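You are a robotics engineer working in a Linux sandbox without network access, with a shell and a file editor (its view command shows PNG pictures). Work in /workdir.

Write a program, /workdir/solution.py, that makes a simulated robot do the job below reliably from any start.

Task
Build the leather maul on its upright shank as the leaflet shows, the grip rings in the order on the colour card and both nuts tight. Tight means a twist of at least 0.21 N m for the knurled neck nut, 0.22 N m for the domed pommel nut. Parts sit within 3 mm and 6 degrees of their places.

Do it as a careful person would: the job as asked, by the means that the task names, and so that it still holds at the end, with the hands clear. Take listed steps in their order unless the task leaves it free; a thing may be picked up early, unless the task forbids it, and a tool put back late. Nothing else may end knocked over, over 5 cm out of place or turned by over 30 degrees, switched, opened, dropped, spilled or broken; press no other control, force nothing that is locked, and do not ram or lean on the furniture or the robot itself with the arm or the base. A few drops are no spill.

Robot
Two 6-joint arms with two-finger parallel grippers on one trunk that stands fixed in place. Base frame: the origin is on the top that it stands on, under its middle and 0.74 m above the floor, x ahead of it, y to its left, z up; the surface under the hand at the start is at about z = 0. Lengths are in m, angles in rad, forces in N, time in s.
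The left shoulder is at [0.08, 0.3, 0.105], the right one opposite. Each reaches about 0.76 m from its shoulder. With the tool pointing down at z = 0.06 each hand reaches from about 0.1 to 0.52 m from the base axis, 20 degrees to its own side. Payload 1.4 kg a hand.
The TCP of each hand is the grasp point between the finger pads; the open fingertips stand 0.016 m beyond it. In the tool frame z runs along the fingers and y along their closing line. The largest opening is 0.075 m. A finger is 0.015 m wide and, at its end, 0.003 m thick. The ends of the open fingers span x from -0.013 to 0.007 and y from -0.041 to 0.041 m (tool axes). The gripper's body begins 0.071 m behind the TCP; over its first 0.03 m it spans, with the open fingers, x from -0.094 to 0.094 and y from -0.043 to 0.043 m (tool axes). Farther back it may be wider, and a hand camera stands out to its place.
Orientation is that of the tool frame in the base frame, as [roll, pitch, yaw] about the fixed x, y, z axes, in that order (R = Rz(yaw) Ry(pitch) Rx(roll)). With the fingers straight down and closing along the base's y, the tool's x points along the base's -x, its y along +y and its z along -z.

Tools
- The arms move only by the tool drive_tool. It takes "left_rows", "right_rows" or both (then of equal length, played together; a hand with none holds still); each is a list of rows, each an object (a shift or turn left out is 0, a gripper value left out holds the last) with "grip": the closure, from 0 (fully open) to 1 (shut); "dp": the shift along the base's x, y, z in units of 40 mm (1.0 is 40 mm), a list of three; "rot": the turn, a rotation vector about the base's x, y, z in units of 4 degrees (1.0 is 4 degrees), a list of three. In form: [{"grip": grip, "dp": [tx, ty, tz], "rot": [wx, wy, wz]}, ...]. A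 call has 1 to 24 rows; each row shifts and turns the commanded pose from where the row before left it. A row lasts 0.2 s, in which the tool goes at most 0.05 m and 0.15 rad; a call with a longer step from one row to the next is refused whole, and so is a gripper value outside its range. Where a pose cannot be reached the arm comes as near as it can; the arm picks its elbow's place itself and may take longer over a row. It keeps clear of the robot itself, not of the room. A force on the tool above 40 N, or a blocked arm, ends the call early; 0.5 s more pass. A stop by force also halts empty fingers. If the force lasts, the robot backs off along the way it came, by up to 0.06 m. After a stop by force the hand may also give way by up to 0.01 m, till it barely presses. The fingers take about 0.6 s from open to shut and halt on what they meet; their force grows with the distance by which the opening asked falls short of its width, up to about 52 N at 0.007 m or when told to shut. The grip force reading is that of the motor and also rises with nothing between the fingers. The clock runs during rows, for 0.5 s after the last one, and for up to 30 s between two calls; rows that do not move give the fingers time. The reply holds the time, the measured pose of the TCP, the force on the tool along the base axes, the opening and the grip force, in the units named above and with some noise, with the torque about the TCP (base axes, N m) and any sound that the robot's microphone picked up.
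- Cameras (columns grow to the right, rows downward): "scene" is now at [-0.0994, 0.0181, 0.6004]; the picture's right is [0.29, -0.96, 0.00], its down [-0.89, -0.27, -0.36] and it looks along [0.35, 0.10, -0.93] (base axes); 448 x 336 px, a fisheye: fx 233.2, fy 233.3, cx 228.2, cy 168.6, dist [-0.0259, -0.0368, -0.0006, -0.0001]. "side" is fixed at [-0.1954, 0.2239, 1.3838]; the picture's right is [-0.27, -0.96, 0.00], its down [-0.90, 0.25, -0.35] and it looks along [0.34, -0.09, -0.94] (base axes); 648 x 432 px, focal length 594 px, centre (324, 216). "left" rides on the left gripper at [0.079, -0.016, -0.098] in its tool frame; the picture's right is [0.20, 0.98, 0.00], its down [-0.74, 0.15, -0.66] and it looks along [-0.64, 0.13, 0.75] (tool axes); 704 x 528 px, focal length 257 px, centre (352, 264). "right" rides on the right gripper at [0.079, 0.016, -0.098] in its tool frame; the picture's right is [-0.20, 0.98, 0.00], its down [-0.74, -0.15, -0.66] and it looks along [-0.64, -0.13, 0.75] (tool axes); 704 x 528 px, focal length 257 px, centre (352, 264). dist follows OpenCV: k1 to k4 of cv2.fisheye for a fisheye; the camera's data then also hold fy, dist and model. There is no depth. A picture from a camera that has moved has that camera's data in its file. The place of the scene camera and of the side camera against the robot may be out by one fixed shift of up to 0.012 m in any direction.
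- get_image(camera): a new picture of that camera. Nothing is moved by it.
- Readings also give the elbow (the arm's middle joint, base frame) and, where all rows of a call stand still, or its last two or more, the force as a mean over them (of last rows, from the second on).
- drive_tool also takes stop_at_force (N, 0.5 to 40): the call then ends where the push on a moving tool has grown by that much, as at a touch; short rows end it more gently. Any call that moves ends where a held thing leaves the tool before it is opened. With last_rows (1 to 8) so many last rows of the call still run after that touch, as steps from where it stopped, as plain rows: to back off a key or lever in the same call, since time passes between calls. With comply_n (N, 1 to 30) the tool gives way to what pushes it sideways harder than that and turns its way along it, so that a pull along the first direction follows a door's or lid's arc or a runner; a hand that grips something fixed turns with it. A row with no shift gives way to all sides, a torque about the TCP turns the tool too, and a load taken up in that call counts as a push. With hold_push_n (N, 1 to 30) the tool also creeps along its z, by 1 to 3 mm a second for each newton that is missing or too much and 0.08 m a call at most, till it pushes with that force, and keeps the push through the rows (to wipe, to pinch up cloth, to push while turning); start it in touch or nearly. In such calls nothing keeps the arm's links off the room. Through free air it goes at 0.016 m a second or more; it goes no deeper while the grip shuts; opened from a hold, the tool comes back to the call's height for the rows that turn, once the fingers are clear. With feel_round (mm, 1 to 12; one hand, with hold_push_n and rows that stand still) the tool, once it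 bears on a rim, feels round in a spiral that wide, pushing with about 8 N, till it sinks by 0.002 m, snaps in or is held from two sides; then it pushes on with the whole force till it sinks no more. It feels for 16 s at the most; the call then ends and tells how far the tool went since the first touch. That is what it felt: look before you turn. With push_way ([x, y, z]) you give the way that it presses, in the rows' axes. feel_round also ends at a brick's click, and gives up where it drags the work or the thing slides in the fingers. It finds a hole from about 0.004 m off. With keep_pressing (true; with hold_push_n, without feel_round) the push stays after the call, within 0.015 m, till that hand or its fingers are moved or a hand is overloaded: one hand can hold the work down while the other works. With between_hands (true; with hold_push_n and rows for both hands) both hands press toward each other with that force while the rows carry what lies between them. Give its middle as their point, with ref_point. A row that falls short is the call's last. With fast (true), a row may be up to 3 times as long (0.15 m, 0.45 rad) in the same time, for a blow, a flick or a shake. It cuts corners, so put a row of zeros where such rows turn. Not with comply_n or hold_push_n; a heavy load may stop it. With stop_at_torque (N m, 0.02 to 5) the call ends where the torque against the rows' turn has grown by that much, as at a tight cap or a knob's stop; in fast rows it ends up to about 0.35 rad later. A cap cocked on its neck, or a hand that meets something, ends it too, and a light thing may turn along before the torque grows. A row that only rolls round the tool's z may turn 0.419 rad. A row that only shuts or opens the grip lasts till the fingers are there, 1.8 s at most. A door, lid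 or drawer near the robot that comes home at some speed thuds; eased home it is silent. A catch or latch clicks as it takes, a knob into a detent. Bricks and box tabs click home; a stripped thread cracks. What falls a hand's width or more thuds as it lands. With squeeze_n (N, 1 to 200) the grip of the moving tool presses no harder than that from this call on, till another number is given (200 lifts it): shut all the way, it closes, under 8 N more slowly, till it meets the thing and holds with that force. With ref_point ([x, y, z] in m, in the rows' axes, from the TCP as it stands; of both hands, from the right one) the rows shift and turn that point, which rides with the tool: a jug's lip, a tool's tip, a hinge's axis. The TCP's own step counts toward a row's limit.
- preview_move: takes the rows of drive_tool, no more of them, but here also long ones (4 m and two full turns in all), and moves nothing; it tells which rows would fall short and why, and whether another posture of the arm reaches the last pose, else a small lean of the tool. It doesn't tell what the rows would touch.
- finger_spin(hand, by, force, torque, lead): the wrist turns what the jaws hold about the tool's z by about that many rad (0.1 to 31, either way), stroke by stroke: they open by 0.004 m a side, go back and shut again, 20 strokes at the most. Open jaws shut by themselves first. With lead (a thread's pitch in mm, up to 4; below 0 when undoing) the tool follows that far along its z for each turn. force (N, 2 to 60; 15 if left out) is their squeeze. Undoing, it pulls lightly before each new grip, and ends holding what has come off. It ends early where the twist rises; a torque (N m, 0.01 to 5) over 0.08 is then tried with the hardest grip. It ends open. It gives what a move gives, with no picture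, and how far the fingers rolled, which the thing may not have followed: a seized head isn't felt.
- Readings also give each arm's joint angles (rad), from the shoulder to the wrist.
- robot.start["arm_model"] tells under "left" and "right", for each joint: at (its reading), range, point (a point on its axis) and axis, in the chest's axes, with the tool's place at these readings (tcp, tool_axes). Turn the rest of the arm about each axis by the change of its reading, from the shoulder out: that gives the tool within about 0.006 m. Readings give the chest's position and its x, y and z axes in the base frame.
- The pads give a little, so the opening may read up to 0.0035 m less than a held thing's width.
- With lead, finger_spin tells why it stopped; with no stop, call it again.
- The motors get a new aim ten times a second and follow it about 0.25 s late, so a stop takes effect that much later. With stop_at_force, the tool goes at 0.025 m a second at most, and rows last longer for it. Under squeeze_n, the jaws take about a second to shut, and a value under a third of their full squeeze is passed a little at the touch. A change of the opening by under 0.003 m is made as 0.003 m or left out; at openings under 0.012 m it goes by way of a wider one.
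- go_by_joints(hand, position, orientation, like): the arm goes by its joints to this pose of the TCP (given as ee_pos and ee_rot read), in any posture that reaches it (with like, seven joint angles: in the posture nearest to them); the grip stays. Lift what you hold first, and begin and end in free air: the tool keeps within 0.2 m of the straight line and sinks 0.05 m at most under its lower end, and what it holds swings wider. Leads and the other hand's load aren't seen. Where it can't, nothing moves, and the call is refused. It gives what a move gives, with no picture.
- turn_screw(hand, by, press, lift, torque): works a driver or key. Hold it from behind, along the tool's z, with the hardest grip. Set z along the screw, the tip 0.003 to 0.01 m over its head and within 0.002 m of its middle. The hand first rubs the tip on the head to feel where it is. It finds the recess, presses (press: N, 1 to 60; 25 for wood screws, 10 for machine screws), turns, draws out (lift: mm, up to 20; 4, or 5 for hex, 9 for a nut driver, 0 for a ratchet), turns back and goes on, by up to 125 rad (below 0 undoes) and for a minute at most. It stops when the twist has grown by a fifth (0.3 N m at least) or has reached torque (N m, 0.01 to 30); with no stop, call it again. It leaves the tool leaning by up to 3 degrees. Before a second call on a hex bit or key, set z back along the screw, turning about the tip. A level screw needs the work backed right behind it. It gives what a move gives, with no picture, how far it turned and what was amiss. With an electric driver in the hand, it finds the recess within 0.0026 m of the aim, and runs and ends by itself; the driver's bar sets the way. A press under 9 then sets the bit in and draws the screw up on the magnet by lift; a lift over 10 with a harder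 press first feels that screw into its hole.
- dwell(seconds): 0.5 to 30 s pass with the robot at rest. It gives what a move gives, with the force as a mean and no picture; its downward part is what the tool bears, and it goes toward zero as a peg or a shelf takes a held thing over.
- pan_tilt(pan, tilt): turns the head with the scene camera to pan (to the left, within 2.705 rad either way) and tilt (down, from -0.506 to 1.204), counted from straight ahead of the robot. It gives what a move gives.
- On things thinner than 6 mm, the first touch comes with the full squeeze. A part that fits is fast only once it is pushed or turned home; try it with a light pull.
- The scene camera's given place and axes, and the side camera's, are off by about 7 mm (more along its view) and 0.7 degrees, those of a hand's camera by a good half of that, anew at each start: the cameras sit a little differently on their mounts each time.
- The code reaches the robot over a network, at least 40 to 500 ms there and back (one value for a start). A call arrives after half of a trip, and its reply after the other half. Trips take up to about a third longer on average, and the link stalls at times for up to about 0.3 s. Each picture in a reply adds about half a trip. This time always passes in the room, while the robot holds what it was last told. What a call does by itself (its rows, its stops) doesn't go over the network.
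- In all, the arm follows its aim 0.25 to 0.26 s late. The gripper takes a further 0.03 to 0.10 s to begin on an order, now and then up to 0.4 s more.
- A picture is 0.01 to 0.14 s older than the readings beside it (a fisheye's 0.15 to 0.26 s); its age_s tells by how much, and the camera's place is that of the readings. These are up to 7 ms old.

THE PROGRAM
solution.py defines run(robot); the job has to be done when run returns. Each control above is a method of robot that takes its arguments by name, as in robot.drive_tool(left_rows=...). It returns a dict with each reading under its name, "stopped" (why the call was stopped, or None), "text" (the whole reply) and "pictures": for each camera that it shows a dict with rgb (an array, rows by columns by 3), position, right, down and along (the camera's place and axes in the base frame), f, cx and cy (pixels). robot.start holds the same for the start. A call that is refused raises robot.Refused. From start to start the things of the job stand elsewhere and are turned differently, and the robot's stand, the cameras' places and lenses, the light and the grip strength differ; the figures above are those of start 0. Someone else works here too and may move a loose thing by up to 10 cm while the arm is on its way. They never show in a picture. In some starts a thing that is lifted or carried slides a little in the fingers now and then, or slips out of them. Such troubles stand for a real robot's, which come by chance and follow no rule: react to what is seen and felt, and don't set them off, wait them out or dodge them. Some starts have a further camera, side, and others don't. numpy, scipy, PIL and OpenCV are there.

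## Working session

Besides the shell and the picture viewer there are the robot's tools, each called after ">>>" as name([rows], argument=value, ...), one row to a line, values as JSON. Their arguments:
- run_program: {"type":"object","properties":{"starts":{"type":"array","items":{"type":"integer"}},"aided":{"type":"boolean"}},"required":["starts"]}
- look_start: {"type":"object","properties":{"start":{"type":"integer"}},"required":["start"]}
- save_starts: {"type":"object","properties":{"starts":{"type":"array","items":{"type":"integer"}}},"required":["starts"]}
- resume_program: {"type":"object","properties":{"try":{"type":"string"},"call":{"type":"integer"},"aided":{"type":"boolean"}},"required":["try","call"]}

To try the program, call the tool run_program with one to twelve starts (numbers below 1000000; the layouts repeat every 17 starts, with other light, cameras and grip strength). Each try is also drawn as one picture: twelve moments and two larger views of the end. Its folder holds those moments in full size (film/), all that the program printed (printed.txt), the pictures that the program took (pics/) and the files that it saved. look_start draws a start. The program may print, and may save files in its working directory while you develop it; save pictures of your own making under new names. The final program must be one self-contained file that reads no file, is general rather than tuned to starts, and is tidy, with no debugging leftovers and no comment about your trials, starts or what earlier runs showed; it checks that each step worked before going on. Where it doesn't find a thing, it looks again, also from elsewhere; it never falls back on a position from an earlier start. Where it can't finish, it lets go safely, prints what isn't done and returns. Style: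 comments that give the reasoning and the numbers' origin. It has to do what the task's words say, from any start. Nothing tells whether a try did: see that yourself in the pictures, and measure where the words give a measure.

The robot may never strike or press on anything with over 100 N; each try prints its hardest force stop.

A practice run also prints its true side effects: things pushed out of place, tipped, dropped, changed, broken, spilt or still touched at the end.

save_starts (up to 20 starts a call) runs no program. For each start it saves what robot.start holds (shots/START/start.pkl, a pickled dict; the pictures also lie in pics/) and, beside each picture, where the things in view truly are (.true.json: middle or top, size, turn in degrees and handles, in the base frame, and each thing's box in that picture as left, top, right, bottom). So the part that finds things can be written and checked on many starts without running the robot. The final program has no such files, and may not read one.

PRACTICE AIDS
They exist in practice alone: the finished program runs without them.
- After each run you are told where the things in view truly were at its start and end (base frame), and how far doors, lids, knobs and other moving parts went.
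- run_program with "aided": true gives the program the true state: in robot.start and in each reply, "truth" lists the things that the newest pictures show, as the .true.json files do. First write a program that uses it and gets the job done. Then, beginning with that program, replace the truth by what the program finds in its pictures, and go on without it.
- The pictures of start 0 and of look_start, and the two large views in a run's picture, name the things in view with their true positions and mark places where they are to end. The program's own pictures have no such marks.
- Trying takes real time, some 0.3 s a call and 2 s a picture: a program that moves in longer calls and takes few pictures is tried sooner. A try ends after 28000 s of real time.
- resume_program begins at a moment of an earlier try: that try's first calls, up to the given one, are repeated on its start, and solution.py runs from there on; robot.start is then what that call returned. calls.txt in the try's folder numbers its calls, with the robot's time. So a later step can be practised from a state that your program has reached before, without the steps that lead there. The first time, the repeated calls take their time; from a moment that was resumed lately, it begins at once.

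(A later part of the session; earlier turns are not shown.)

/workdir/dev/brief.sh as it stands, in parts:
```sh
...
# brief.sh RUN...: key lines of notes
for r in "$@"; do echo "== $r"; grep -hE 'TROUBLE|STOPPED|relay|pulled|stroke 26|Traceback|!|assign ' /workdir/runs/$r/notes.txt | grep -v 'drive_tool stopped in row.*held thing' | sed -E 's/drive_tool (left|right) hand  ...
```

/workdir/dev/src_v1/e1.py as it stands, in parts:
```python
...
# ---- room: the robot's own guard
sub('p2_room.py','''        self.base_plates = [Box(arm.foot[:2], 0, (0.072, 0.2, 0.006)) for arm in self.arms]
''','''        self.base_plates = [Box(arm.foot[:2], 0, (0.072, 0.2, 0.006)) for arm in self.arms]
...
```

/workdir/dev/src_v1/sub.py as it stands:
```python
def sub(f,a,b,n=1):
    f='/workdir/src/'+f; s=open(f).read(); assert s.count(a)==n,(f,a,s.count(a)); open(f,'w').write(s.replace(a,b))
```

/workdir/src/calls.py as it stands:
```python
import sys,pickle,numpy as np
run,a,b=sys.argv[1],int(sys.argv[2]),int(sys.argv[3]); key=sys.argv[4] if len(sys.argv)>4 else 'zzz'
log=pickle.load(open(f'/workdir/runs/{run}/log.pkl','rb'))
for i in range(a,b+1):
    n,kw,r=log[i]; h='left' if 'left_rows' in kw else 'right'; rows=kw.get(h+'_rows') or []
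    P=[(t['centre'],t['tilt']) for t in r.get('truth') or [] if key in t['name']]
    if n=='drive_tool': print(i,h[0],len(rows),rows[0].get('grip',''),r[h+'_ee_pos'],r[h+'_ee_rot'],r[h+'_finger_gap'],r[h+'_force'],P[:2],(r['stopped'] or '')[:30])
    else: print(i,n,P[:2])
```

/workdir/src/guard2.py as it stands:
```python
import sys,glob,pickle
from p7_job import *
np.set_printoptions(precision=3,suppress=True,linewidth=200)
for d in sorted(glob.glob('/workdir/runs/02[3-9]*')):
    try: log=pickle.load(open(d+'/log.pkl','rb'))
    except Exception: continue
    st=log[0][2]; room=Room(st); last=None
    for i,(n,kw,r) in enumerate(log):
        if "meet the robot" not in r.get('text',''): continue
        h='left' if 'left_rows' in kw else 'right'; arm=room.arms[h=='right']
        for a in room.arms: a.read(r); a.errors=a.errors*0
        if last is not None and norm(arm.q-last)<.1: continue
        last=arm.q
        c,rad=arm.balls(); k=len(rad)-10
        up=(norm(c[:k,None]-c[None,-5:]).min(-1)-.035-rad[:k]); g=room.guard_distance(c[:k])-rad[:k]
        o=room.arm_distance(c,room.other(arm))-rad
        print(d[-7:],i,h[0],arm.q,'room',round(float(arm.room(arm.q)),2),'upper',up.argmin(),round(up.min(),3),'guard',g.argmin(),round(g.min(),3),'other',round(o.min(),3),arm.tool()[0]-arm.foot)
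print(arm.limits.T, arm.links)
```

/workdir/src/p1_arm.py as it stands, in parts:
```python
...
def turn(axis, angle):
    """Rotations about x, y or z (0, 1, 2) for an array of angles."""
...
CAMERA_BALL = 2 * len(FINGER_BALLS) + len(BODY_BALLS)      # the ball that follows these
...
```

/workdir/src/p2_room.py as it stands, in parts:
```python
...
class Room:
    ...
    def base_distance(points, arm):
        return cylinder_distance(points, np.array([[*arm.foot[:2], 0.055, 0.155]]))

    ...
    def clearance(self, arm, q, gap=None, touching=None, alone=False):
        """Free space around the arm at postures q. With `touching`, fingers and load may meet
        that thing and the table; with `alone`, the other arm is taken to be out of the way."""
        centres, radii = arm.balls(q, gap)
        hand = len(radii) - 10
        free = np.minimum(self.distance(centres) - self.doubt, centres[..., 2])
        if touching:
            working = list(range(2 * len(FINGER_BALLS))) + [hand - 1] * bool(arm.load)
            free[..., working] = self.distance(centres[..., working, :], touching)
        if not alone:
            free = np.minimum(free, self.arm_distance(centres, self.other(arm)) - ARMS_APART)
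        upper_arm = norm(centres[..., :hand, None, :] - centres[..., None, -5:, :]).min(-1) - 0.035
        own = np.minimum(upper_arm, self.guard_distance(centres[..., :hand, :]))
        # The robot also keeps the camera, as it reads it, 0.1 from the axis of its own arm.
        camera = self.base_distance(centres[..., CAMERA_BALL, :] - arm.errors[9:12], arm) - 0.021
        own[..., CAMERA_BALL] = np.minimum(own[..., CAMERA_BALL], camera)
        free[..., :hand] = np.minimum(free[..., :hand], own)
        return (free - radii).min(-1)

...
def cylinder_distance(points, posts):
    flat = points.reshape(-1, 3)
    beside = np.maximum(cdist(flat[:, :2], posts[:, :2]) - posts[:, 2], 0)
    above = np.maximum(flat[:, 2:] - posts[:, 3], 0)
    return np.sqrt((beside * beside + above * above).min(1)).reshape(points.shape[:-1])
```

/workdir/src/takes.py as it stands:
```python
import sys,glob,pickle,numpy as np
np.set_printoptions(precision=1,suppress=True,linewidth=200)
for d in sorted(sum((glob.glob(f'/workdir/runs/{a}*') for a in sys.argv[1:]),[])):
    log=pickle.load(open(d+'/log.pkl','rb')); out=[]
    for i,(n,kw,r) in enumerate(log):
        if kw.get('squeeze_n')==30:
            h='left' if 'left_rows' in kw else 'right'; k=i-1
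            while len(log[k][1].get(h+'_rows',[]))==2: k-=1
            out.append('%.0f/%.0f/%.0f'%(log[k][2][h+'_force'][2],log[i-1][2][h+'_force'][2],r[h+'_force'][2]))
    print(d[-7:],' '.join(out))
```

```bash
cd /workdir/src; cat > e.py <<'E'
from sub import sub
f='p2_room.py'
sub(f,'''        # The robot also keeps the camera, as it reads it, 0.1 from the axis of its own arm.
        camera = self.base_distance(centres[..., CAMERA_BALL, :] - arm.errors[9:12], arm) - 0.021
        own[..., CAMERA_BALL] = np.minimum(own[..., CAMERA_BALL], camera)
''','''        # The robot also keeps the camera, as it reads it, off the shoulder, which stands 0.04 out from the first axis.
        camera = centres[..., CAMERA_BALL, :] - arm.errors[9:12] - 0.04 * turn(2, q[..., 0])[..., 0]
        shoulder = cylinder_distance(camera, np.array([[*arm.foot[:2], 0.036, 0.155]]))
        own[..., CAMERA_BALL] = np.minimum(own[..., CAMERA_BALL], shoulder)
''')
E
python3 e.py; rm e.py; export OMP_NUM_THREADS=1; python3 t27.py | grep -oE "^[0-9]+ |[a-z][LR](-[0-9.]+|0\.[0-4])[^ ]*( +-?[0-9.]+ +-?[0-9.]+\])?" | tr '\n' ' ';echo;  python3 t27b.py 0 2 12; python3 build.py dev
```

```text
0  rL0.3/8 sL-0.1>R0.3 1  2  rR0.4/10 rR-0.4>NONE[ 0.4  -0.04] 3  4  5  nL0.1>R0.8 6  7  8  9  rR-0.2>L0.3 10  11  pL0.0>L0.3 12  rL-0.9>R0.2 13  14  15  16  rR0.1>R0.7 pR0.4/10 
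0 [0.28 0.07] 14 hR1.0/12 wL0.9/17 nL0.9/8 rR0.9/10 rL0.9/10 rL0.9/12 rL0.9/11 rL0.9/10 rL0.5/8 rR0.9/11 rL0.9/11 rL0.9/10 sL0.1>R0.4 pR0.8/10 |l55/110 |l55/110 1s
2 [0.34 0.  ] 14 hR1.0/12 wL0.9/10 nL0.9/8 rL0.9/10 rR0.5/10 rL0.9/10 rL0.9/10 rR0.9/10 rL0.9/8 rL0.9/10 rR-0.1>R0.3 rL0.9/10 sR0.9/10 pR0.8/10 |l55/110 |l55/110 1s
12 [0.34 0.01] 14 hL1.0/12 wL0.9/12 nR0.9/10 rR-0.8>R0.3 rL0.9/8 rL0.9/10 rL0.9/10 rL0.9/10 rL0.9/10 rR0.8/8 rR0.9/10 rL0.9/11 sL0.9/8 pR0.8/10 |l55/110 |l55/110 1s
1963 lines
```

>>> run_program(starts=[38,50,46,36,43,45], aided=true)

```text
start 38: the program ran to its end; ended at 1642 s after 815 calls; force stops 0; side effects: none; picture: runs/025_start38/film.png
truly, at the start (base frame, m): maul head middle [0.201, 0.102, 0.03], turned -121.0 degrees; wide brass washer middle [0.267, 0.332, 0.004], turned -169.0 degrees; leather grip ring middle [0.37, 0.066, 0.005], turned 16.0 degrees; leather grip ring middle [0.266, 0.397, 0.005], turned -3.0 degrees; leather grip ring middle [0.443, -0.019, 0.005], turned -35.0 degrees; leather grip ring middle [0.381, 0.327, 0.005], turned 155.0 degrees; leather grip ring middle [0.421, 0.477, 0.005], turned 155.0 degrees; leather grip ring middle [0.216, -0.026, 0.005], turned -69.0 degrees; leather grip ring middle [0.452, 0.143, 0.005], turned -148.0 degrees; leather grip ring middle [0.313, -0.002, 0.005], turned 76.0 degrees; leather grip ring middle [0.255, 0.475, 0.005], turned -47.0 degrees; small brass washer middle [0.438, -0.076, 0.004], turned -174.0 degrees; knurled neck nut middle [0.285, 0.088, 0.007], turned 94.0 degrees; domed pommel nut middle [0.144, -0.049, 0.011], turned -96.0 degrees; maul shank middle [0.33, 0.21, 0.11], turned -90.0 degrees; colour card middle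 [0.606, 0.422, 0.068], turned -92.0 degrees
truly, at the end (base frame, m): maul head middle [0.33, 0.211, 0.05], turned -38.0 degrees; wide brass washer middle [0.33, 0.211, 0.084], turned 144.0 degrees; leather grip ring middle [0.33, 0.21, 0.107], turned 41.0 degrees; leather grip ring middle [0.33, 0.211, 0.177], turned -63.0 degrees; leather grip ring middle [0.33, 0.21, 0.127], turned -9.0 degrees; leather grip ring middle [0.33, 0.211, 0.157], turned 128.0 degrees; leather grip ring middle [0.33, 0.21, 0.147], turned 114.0 degrees; leather grip ring middle [0.33, 0.211, 0.137], turned -18.0 degrees; leather grip ring middle [0.33, 0.211, 0.167], turned -175.0 degrees; leather grip ring middle [0.33, 0.21, 0.117], turned 113.0 degrees; leather grip ring middle [0.33, 0.211, 0.187], turned -111.0 degrees; small brass washer middle [0.33, 0.211, 0.195], turned -153.0 degrees; knurled neck nut middle [0.33, 0.21, 0.095], turned 106.0 degrees; domed pommel nut middle [0.33, 0.21, 0.21], turned -63.0 degrees; maul shank middle [0.33, 0.21, 0.11], turned -91.0 degrees
end [1641.8, 815] 93 831

start 50: the program ran to its end; ended at 1818 s after 983 calls; force stops 0; side effects: none; picture: runs/025_start50/film.png
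truly, at the start (base frame, m): maul head middle [0.142, 0.083, 0.03], turned 40.0 degrees; wide brass washer middle [0.389, 0.019, 0.004], turned -51.0 degrees; leather grip ring middle [0.409, -0.365, 0.005], turned 28.0 degrees; leather grip ring middle [0.313, 0.195, 0.005], turned -167.0 degrees; leather grip ring middle [0.293, -0.433, 0.005], turned 78.0 degrees; leather grip ring middle [0.234, 0.093, 0.005], turned -127.0 degrees; leather grip ring middle [0.304, -0.004, 0.005], turned -169.0 degrees; leather grip ring middle [0.154, -0.37, 0.005], turned 29.0 degrees; leather grip ring middle [0.407, 0.117, 0.005], turned -51.0 degrees; leather grip ring middle [0.248, -0.047, 0.005], turned -175.0 degrees; leather grip ring middle [0.441, -0.075, 0.005], turned -21.0 degrees; small brass washer middle [0.15, -0.222, 0.004], turned 87.0 degrees; knurled neck nut middle [0.25, -0.332, 0.007], turned -109.0 degrees; domed pommel nut middle [0.27, -0.505, 0.011], turned 19.0 degrees; leaflet middle [0.549, -0.39, 0.133], turned -90.0 degrees; maul shank middle [0.28, -0.14, 0.11], turned -90.0 degrees
truly, at the end (base frame, m): maul head middle [0.279, -0.14, 0.05], turned -15.0 degrees; wide brass washer middle [0.28, -0.14, 0.084], turned -52.0 degrees; leather grip ring middle [0.28, -0.14, 0.137], turned 64.0 degrees; leather grip ring middle [0.28, -0.14, 0.117], turned 150.0 degrees; leather grip ring middle [0.279, -0.14, 0.167], turned 137.0 degrees; leather grip ring middle [0.28, -0.14, 0.107], turned -142.0 degrees; leather grip ring middle [0.279, -0.14, 0.147], turned 176.0 degrees; leather grip ring middle [0.279, -0.14, 0.157], turned 137.0 degrees; leather grip ring middle [0.28, -0.14, 0.127], turned -87.0 degrees; leather grip ring middle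 [0.279, -0.14, 0.177], turned -173.0 degrees; leather grip ring middle [0.28, -0.14, 0.187], turned -43.0 degrees; small brass washer middle [0.279, -0.14, 0.195], turned 123.0 degrees; knurled neck nut middle [0.28, -0.14, 0.095], turned -44.0 degrees; domed pommel nut middle [0.28, -0.14, 0.21], turned 81.0 degrees; maul shank middle [0.28, -0.14, 0.11], turned -91.0 degrees; leaflet middle [0.549, -0.39, 0.133], turned -90.0 degrees
Trying again: the head is not on the shank.
Trying again: the head is nowhere to be seen.
Trying again: the right arm was stopped (right hand out of reach, approached as far as the arm can: row 5 (row 5: the arm would meet the robot's body; short by 0.009 m and 0.0 rad)).
Trying again: the right arm finds no free way.
end [1817.9, 983] 139 908

start 46: the program ran to its end; ended at 1010 s after 553 calls; force stops 0; side effects: none; picture: runs/025_start46/film.png
truly, at the start (base frame, m): maul head middle [0.377, 0.168, 0.03], turned 76.0 degrees; wide brass washer middle [0.263, 0.327, 0.004], turned -28.0 degrees; leather grip ring middle [0.258, 0.092, 0.005], turned -47.0 degrees; leather grip ring middle [0.15, -0.083, 0.005], turned -26.0 degrees; leather grip ring middle [0.348, -0.114, 0.005], turned -39.0 degrees; leather grip ring middle [0.465, 0.166, 0.005], turned -109.0 degrees; leather grip ring middle [0.533, 0.093, 0.005], turned -179.0 degrees; leather grip ring middle [0.14, 0.195, 0.005], turned -62.0 degrees; leather grip ring middle [0.384, -0.206, 0.005], turned 47.0 degrees; leather grip ring middle [0.425, 0.072, 0.005], turned 155.0 degrees; small brass washer middle [0.281, -0.128, 0.004], turned 41.0 degrees; knurled neck nut middle [0.208, 0.15, 0.007], turned -16.0 degrees; domed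 pommel nut middle [0.181, 0.069, 0.011], turned -71.0 degrees; leaflet middle [0.578, -0.242, 0.133], turned -88.0 degrees; colour card middle [0.612, 0.227, 0.068], turned -87.0 degrees; maul shank middle [0.33, 0.01, 0.11], turned -90.0 degrees
truly, at the end (base frame, m): maul head middle [0.33, 0.009, 0.05], turned 50.0 degrees; wide brass washer middle [0.33, 0.01, 0.084], turned -110.0 degrees; leather grip ring middle [0.138, -0.323, 0.005], turned 166.0 degrees; leather grip ring middle [0.329, 0.01, 0.117], turned -48.0 degrees; leather grip ring middle [0.33, 0.01, 0.127], turned 4.0 degrees; leather grip ring middle [0.33, 0.01, 0.107], turned -24.0 degrees; leather grip ring middle [0.33, 0.01, 0.147], turned -136.0 degrees; leather grip ring middle [0.331, 0.01, 0.137], turned 145.0 degrees; leather grip ring middle [0.14, 0.195, 0.005], turned -62.0 degrees; leather grip ring middle [0.384, -0.206, 0.005], turned 47.0 degrees; leather grip ring middle [0.425, 0.072, 0.005], turned 155.0 degrees; small brass washer middle [0.281, -0.128, 0.004], turned 41.0 degrees; knurled neck nut middle [0.33, 0.01, 0.095], turned -59.0 degrees; domed pommel nut middle [0.181, 0.069, 0.011], turned -71.0 degrees; leaflet middle [0.578, -0.242, 0.133], turned -88.0 degrees; maul shank middle [0.33, 0.01, 0.11], turned -91.0 degrees
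Trying again: the right arm finds no free way.
Trying again: the right arm was stopped (right hand out of reach, approached as far as the arm can: row 1 (row 1: the arm would meet the robot's body; short by 0.013 m and 0.017 rad)).
Trying again: the right arm finds no free way.
Trying again: the right arm finds no free way.
Trying again: the right arm finds no free way.
Trying again: the right arm finds no free way.
Trying again: the right arm finds no free way.
Trying again: the right arm finds no free way.
Trying again: the right arm finds no free way.
Trying again: the right arm finds no free way.
Trying again: the right arm finds no free way.
Trying again: the right arm finds no free way.
Stopped: the ring could not be put on. Not done: ring, ring, ring, ring, small washer, pommel nut.
end [1009.5, 553] 64 417

start 36: the program ran to its end; ended at 1742 s after 923 calls; force stops 0; side effects: none; picture: runs/025_start36/film.png
truly, at the start (base frame, m): maul head middle [0.239, 0.142, 0.03], turned 40.0 degrees; wide brass washer middle [0.166, 0.026, 0.004], turned -8.0 degrees; leather grip ring middle [0.232, -0.024, 0.005], turned 77.0 degrees; leather grip ring middle [0.133, 0.24, 0.005], turned 98.0 degrees; leather grip ring middle [0.191, -0.181, 0.005], turned 82.0 degrees; leather grip ring middle [0.331, 0.36, 0.005], turned 130.0 degrees; leather grip ring middle [0.249, 0.231, 0.005], turned 44.0 degrees; leather grip ring middle [0.306, -0.204, 0.005], turned -89.0 degrees; leather grip ring middle [0.34, -0.13, 0.005], turned -31.0 degrees; leather grip ring middle [0.401, -0.038, 0.005], turned 154.0 degrees; leather grip ring middle [0.472, 0.051, 0.005], turned 124.0 degrees; small brass washer middle [0.395, -0.321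, 0.004], turned 101.0 degrees; knurled neck nut middle [0.137, -0.085, 0.007], turned -55.0 degrees; domed pommel nut middle [0.417, -0.109, 0.011], turned -25.0 degrees; colour card middle [0.539, 0.269, 0.068], turned -107.0 degrees; leaflet middle [0.586, -0.221, 0.133], turned -90.0 degrees
truly, at the end (base frame, m): maul head middle [0.33, 0.011, 0.05], turned 47.0 degrees; wide brass washer middle [0.331, 0.01, 0.084], turned 59.0 degrees; leather grip ring middle [0.33, 0.01, 0.157], turned 64.0 degrees; leather grip ring middle [0.216, 0.161, 0.016], turned 24.0 degrees; leather grip ring middle [0.33, 0.01, 0.167], turned 123.0 degrees; leather grip ring middle [0.33, 0.01, 0.107], turned 70.0 degrees; leather grip ring middle [0.329, 0.01, 0.147], turned 22.0 degrees; leather grip ring middle [0.33, 0.01, 0.137], turned -73.0 degrees; leather grip ring middle [0.33, 0.01, 0.127], turned -13.0 degrees; leather grip ring middle [0.33, 0.01, 0.117], turned -164.0 degrees; leather grip ring middle [0.472, 0.051, 0.005], turned 124.0 degrees; small brass washer middle [0.395, -0.321, 0.004], turned 101.0 degrees; knurled neck nut middle [0.33, 0.01, 0.095], turned -41.0 degrees; domed pommel nut middle [0.417, -0.109, 0.011], turned -25.0 degrees; colour card middle [0.539, 0.269, 0.068], turned -107.0 degrees; maul shank middle [0.33, 0.01, 0.11], turned -91.0 degrees
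Trying again: the left arm was stopped (stopped in row 6 (left hand): the held thing left the tool; the commanded pose is now the measured one).
Trying again: the left arm was stopped on its way (stopped in row 14 (left hand): the held thing left the tool; the commanded pose is now the measured one).
Trying again: the ring is no longer where it was.
Trying again: the ring is no longer where it was.
Trying again: the ring is no longer where it was.
Trying again: the ring is no longer where it was.
Trying again: the ring is no longer where it was.
Trying again: the ring is no longer where it was.
Trying again: the ring is nowhere to be seen.
Trying again: the ring is not on the shank.
Trying again: the ring does not go on the shank.
Trying again: the ring is no longer where it was.
Trying again: the ring is no longer where it was.
Stopped: the ring could not be put on. Not done: ring, ring, small washer, pommel nut.
end [1742.3, 923] 167 723

start 43: the program ran to its end; ended at 1408 s after 832 calls; force stops 0; side effects: none; picture: runs/025_start43/film.png
truly, at the start (base frame, m): maul head middle [0.387, -0.168, 0.03], turned -8.0 degrees; wide brass washer middle [0.226, 0.26, 0.004], turned -120.0 degrees; leather grip ring middle [0.448, -0.382, 0.005], turned 78.0 degrees; leather grip ring middle [0.446, 0.135, 0.005], turned 10.0 degrees; leather grip ring middle [0.407, 0.017, 0.005], turned 156.0 degrees; leather grip ring middle [0.41, -0.065, 0.005], turned -147.0 degrees; leather grip ring middle [0.368, 0.195, 0.005], turned 118.0 degrees; leather grip ring middle [0.456, -0.247, 0.005], turned 153.0 degrees; leather grip ring middle [0.135, 0.007, 0.005], turned 22.0 degrees; leather grip ring middle [0.27, -0.125, 0.005],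 turned 166.0 degrees; leather grip ring middle [0.235, 0.171, 0.005], turned 148.0 degrees; small brass washer middle [0.294, 0.119, 0.004], turned 20.0 degrees; knurled neck nut middle [0.368, -0.295, 0.007], turned 108.0 degrees; domed pommel nut middle [0.143, -0.079, 0.011], turned -36.0 degrees; colour card middle [0.482, 0.279, 0.068], turned -102.0 degrees; leaflet middle [0.599, -0.24, 0.133], turned -90.0 degrees
truly, at the end (base frame, m): maul head middle [0.33, 0.01, 0.05], turned -9.0 degrees; wide brass washer middle [0.33, 0.01, 0.084], turned -94.0 degrees; leather grip ring middle [0.331, 0.01, 0.107], turned 136.0 degrees; leather grip ring middle [0.33, 0.01, 0.177], turned -73.0 degrees; leather grip ring middle [0.33, 0.01, 0.167], turned 144.0 degrees; leather grip ring middle [0.33, 0.01, 0.157], turned 147.0 degrees; leather grip ring middle [0.33, 0.01, 0.147], turned 88.0 degrees; leather grip ring middle [0.33, 0.01, 0.137], turned -168.0 degrees; leather grip ring middle [0.33, 0.01, 0.127], turned 49.0 degrees; leather grip ring middle [0.33, 0.011, 0.117], turned -178.0 degrees; leather grip ring middle [0.33, 0.01, 0.187], turned 124.0 degrees; small brass washer middle [0.33, 0.01, 0.195], turned 7.0 degrees; knurled neck nut middle [0.33, 0.01, 0.095], turned 136.0 degrees; domed pommel nut middle [0.33, 0.01, 0.21], turned -23.0 degrees; colour card middle [0.482, 0.279, 0.068], turned -102.0 degrees; maul shank middle [0.33, 0.01, 0.11], turned -91.0 degrees
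Trying again: the left arm finds no free way.
Trying again: the left arm finds no free way.
end [1408.2, 832] 92 809

start 45: the program ran to its end; ended at 1764 s after 853 calls; force stops 0; side effects: none; picture: runs/025_start45/film.png
truly, at the start (base frame, m): maul head middle [0.24, 0.085, 0.03], turned -54.0 degrees; wide brass washer middle [0.423, 0.137, 0.004], turned -96.0 degrees; leather grip ring middle [0.206, -0.326, 0.005], turned -14.0 degrees; leather grip ring middle [0.502, 0.216, 0.005], turned -112.0 degrees; leather grip ring middle [0.273, -0.178, 0.005], turned 121.0 degrees; leather grip ring middle [0.351, 0.281, 0.005], turned -110.0 degrees; leather grip ring middle [0.344, 0.349, 0.005], turned 68.0 degrees; leather grip ring middle [0.431, -0.168, 0.005], turned 67.0 degrees; leather grip ring middle [0.357, -0.163, 0.005], turned -98.0 degrees; leather grip ring middle [0.312, -0.241, 0.005], turned 131.0 degrees; leather grip ring middle [0.398, 0.204, 0.005], turned -157.0 degrees; small brass washer middle [0.398, -0.081, 0.004], turned 158.0 degrees; knurled neck nut middle [0.158, -0.26, 0.007], turned -112.0 degrees; domed pommel nut middle [0.423, 0.035, 0.011], turned -88.0 degrees; leaflet middle [0.594, -0.218, 0.133], turned -91.0 degrees; colour card middle [0.626, 0.14, 0.068], turned -98.0 degrees
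truly, at the end (base frame, m): maul head middle [0.33, 0.011, 0.05], turned -73.0 degrees; wide brass washer middle [0.33, 0.011, 0.084], turned -121.0 degrees; leather grip ring middle [0.33, 0.01, 0.157], turned 98.0 degrees; leather grip ring middle [0.33, 0.01, 0.117], turned -151.0 degrees; leather grip ring middle [0.33, 0.01, 0.127], turned 138.0 degrees; leather grip ring middle [0.331, 0.01, 0.137], turned -171.0 degrees; leather grip ring middle [0.33, 0.01, 0.147], turned 8.0 degrees; leather grip ring middle [0.33, 0.01, 0.107], turned 96.0 degrees; leather grip ring middle [0.33, 0.01, 0.167], turned -91.0 degrees; leather grip ring middle [0.33, 0.01, 0.177], turned 164.0 degrees; leather grip ring middle [0.33, 0.01, 0.187], turned 166.0 degrees; small brass washer middle [0.33, 0.01, 0.195], turned 126.0 degrees; knurled neck nut middle [0.33, 0.01, 0.095], turned -64.0 degrees; domed pommel nut middle [0.33, 0.01, 0.21], turned -52.0 degrees; maul shank middle [0.33, 0.01, 0.11], turned -91.0 degrees
Trying again: a move of the left arm was refused (row 1 steps farther than a row can; nothing moved).
end [1763.8, 852] 104 898
```

```bash
cd /workdir/src; python3 drops.py 025 | cut -c1-190; g(){ grep -E "$2" ../runs/$1/notes.txt | sed -E 's/drive_tool (left|right) hand out of reach, approached as far as the arm can/OOR \1/; s/; the commanded pose is now the measured one//' | cut -c1-${3:-130}; }; echo 46; g 025_start46 "TROUBLE|!|relay|plan 8|take" | tail -n +9 | head -14; echo 36; g 025_start36 "TROUBLE|relay|plan 10|take|carry" | tail -n +21 | head -24; echo 50;  g 025_start50 "TROUBLE|!|let go|rise|carry" | head -22; echo 43; g 025_start43 "TROUBLE|!|relay|carry None" | head; echo 45; g 025_start45 "TROUBLE|!|relay|carry None" | head -5
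```

```text
025_start36 404 leather grip ring hand at [0.238 0.025 0.186] True -> (array([0.25 , 0.031, 0.005]), 0) (array([0.25 , 0.031, 0.005]), 0)
025_start36 575 leather grip ring hand at [0.219 0.146 0.112] False -> (array([0.221, 0.164, 0.016]), 90) (array([0.221, 0.164, 0.016]), 90)
46
[838s #468] plan 8 ring [ 0.14 -0.32] -0.866 left
[838s #468] relay [ 0.14 -0.32] [ 0.22 -0.04]
[845s #470]    ! OOR right: row 17 (row 17: the arm would meet the robot's body; short by 0.003 m and 0.017 rad)
[846s #471]    ! OOR right: row 1 (row 1: the arm would meet the robot's body; short by 0.006 m and 0.035 rad)
[852s #473]    ! OOR right: row 1 (row 1: the arm would meet the robot's body; short by 0.005 m and 0.035 rad)
[852s #473] TROUBLE the right arm finds no free way
[858s #476] plan 8 ring [ 0.14 -0.32] -0.866 left
[858s #476] relay [ 0.14 -0.32] [ 0.22 -0.04]
[866s #480]    ! OOR right: row 1 (row 1: the arm would meet the robot's body; short by 0.013 m and 0.017 rad)
[866s #480] TROUBLE the right arm was stopped (right hand out of reach, approached as far as the arm can: row 1 (row 1: the arm wo
[872s #483] plan 8 ring [ 0.14 -0.32] -0.866 left
[872s #483] relay [ 0.14 -0.32] [ 0.22 -0.04]
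[878s #485]    ! OOR right: row 15 (row 15: the arm would meet the robot's body; short by 0.005 m and 0.035 rad)
[878s #486]    ! OOR right: row 1 (row 1: the arm would meet the robot's body; short by 0.008 m and 0.07 rad)
36
[839s #488] carry [6, 8, 6] 0.044
[875s #513] take ring right 60 30 off [-0.6   0.05  0.68] map [0.25 0.12]
[881s #516] carry [2, 8, 5] 0.042
[922s #543] take ring left -21 30 off [-0.16  0.49  0.74] map [-0.07  0.04]
[925s #545] carry [5, 8, 4] 0.024
[952s #565] plan 10 ring [0.12 0.24] -0.11 right
[952s #565] relay [0.12 0.24] [0.2  0.04]
[963s #571] take ring left 5 -30 off [ 1.74 -1.08  2.39] map [0.15 0.27]
[973s #575] TROUBLE the left arm was stopped on its way (stopped in row 14 (left hand): the held thing left the tool)
[987s #582] plan 10 ring [0.21 0.17] 0.992 right
[1007s #589] TROUBLE the ring is no longer where it was
[1026s #597] plan 10 ring [0.21 0.16] 0.945 right
[1047s #605] TROUBLE the ring is no longer where it was
[1064s #613] plan 10 ring [0.21 0.17] 0.945 right
[1085s #621] TROUBLE the ring is no longer where it was
[1101s #627] plan 10 ring [0.21 0.16] 0.89 left
[1109s #633] TROUBLE the ring is no longer where it was
[1126s #641] plan 10 ring [0.21 0.17] 0.89 left
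[1136s #647] TROUBLE the ring is no longer where it was
[1149s #654] plan 10 ring [0.21 0.17] 0.89 right
[1172s #662] TROUBLE the ring is no longer where it was
[1413s #763] TROUBLE the ring is nowhere to be seen
[1433s #774] TROUBLE the ring is not on the shank
[1520s #806] plan 10 ring [0.21 0.16] 0.89 right
50
[141s #62] carry [13, 8, 5] 0.021
[182s #85] let go 2
[184s #87]    rise -1000.0 0.316 this view -1.5 0.316
[188s #89]    rise -1000.0 0.158 this view -16.0 0.0
[192s #91]    rise -1000.0 0.219 this view -0.5 0.368
[198s #94]    rise -1000.0 0.305 this view -2.0 0.571
[203s #96]    rise -1000.0 0.272 this view 0.5 0.336
[203s #96] TROUBLE the head is not on the shank
[459s #195] TROUBLE the head is nowhere to be seen
[470s #201]    rise 0.0 0.426 this view 0.0 0.426
[492s #212] carry [6, 8, 5] 0.032
[519s #230] let go 0
[521s #232]    rise 1.5 0.724 this view 1.5 0.724
[541s #241] carry [9, 11, 5] 0.025
[572s #258] let go 2
[865s #413] let go 0
[867s #414]    ! OOR right: row 5 (row 5: the arm would meet the robot's body; short by 0.009 m and 0.0 rad)
[867s #414] TROUBLE the right arm was stopped (right hand out of reach, approached as far as the arm can: row 5 (row 5: the arm wo
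[905s #438] let go 0
[907s #440]    rise -1.5 0.71 this view -1.5 0.71
[926s #449] carry [10, 8, 5] 0.025
[959s #472] let go 0
43
[819s #483] relay [0.42 0.02] [0.22 0.04]
[825s #485] TROUBLE the left arm finds no free way
[831s #488] relay [0.42 0.02] [0.22 0.04]
[926s #546] carry None 0.039
[930s #547] TROUBLE the left arm finds no free way
45
[1707s #824] TROUBLE a move of the left arm was refused (row 1 steps farther than a row can; nothing moved)
```

```bash
cd /workdir/src; export OMP_NUM_THREADS=1; sed -i 's/02\[3-9\]\*/025*/' guard2.py; python3 guard2.py | head -9 | cut -c1-170; cat ck.py | head -20; python3 calls.py 025_start36 571 576 ring | cut -c1-130;  python3 calls.py 025_start45 820 825 | cut -c1-130; awk '/#8(1[5-9]|2[0-9])\]/' ../runs/025_start45/notes.txt | cut -c1-150 | head -8; python3 dumps.py 025_start50:0:9
```

```text
start46 470 r [-0.752 -0.28   2.348  1.363 -0.094  0.401] room 0.17 upper 16 0.032 guard 5 0.01 other 0.288 [ 0.084 -0.034  0.078]
start50 414 r [ 0.918 -0.904  2.634  0.592  0.414  0.231] room 0.42 upper 16 0.067 guard 16 0.017 other 0.37 [0.169 0.126 0.1  ]
start50 609 r [-0.133 -0.587  2.413  1.404  0.52   1.56 ] room 0.13 upper 8 0.03 guard 8 0.001 other 0.128 [ 0.097 -0.058  0.082]
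[[-2.583 -1.536  0.035 -1.536 -1.536 -2.059]
 [ 3.019  2.059  3.054  1.536  1.536  2.059]] [[ 0.02   0.     0.105]
 [-0.     0.     0.264]
 [-0.06   0.     0.245]
 [-0.     0.     0.074]
 [ 0.     0.     0.   ]
import sys,glob,pickle
import p7_job,dev_note
from p7_job import *
def cks(run): return sorted(glob.glob(f'/workdir/runs/{run}/ck_*.pkl'),key=lambda p:int(p.split('_')[-1][:-4]))
def get(path,poses=False):
    dev_note.G.update(vars(p7_job)); dev_note.G['robot']=None
    b=dev_note.U(open(path,'rb')).load()
    if poses:
        for a in b.room.arms: a.poses=a._free_poses()
    return b
571 l 5  [0.1356, 0.2367, 0.0116] [3.138, -0.47, -3.033] 0.0495 [3.1, 0.4, 4.9] [([0.33, 0.01, 0.157], 0), ([0.133, 0.24, 0.005], 
572 l 1 1.0 [0.1347, 0.2367, 0.0113] [3.136, -0.478, -3.035] 0.0309 [0.4, 0.0, 1.8] [([0.33, 0.01, 0.157], 0), ([0.132, 0.239, 0.0
573 l 4  [0.1358, 0.2374, 0.0481] [3.137, -0.475, -3.035] 0.0309 [-0.1, -0.2, -0.3] [([0.33, 0.01, 0.157], 0), ([0.133, 0.24, 0.04
574 r 11  [0.2049, -0.3681, 0.2797] [-3.136, 0.829, 2.693] 0.075 [0.0, 0.6, 0.9] [([0.33, 0.01, 0.157], 0), ([0.133, 0.24, 0.041],
575 l 14  [0.219, 0.1458, 0.1117] [-3.141, -0.031, 2.232] 0.0 [0.4, -0.4, 0.4] [([0.33, 0.01, 0.157], 0), ([0.221, 0.164, 0.016], 
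576 r 1 0.0 [0.2048, -0.3683, 0.2797] [-3.136, 0.829, 2.691] 0.075 [0.1, -0.6, 0.5] [([0.33, 0.01, 0.157], 0), ([0.221, 0.164, 0.0
820 l 16  [0.3248, 0.0134, 0.2151] [-3.105, 0.943, -2.974] 0.0518 [-0.9, 1.4, -1.7] [] 
821 l 2  [0.3259, 0.0131, 0.2142] [-3.107, 0.936, -2.965] 0.0518 [0.0, 1.0, -0.7] [] 
822 l 2  [0.3264, 0.015, 0.2131] [-3.112, 0.932, -2.964] 0.0518 [0.1, -2.4, 0.8] [] 
823 l 1 1.0 [0.3267, 0.0144, 0.2124] [-3.115, 0.929, -2.967] 0.035 [-0.3, 0.5, 0.7] [] 
824 l 6  [0.3267, 0.0185, 0.211] [-3.079, 0.915, 2.726] 0.035 [-0.6, -0.5, -0.4] [] 
825 l 1 0.0 [0.3265, 0.0161, 0.2117] [-3.075, 0.92, 2.712] 0.0749 [-1.0, -0.5, 0.1] [] 
[1694s #818] stroke 3 -1.0 35.0 [0.07, 0.01, 0.07] [-0.4  0.7 -0.4] [ 1.39  0.03 -0.96] 58.7
[1694s #818]    TRUE nut [(0.211, 17.0, 1), (0.11, -91.0, 1)]
[1707s #824] TROUBLE a move of the left arm was refused (row 1 steps farther than a row can; nothing moved)
[1707s #824] checkpoint 13
[1709s #825] let go 0
[1718s #829] checkpoint on
[1718s #829] close in left 50.0 [   7.87 -102.13]
0Traceback (most recent call last):
  File "/workdir/src/dumps.py", line 41, in <module>
    print(len(ims)); save('a.png',mont(ims,min(len(ims),6)))
                                  ~~~~^^^^^^^^^^^^^^^^^^^^^
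  File "/workdir/dev/mont.py", line 4, in mont
    while len(ims)%n: ims.append(np.zeros_like(ims[0]))
          ~~~~~~~~^~
ZeroDivisionError: integer modulo by zero
```

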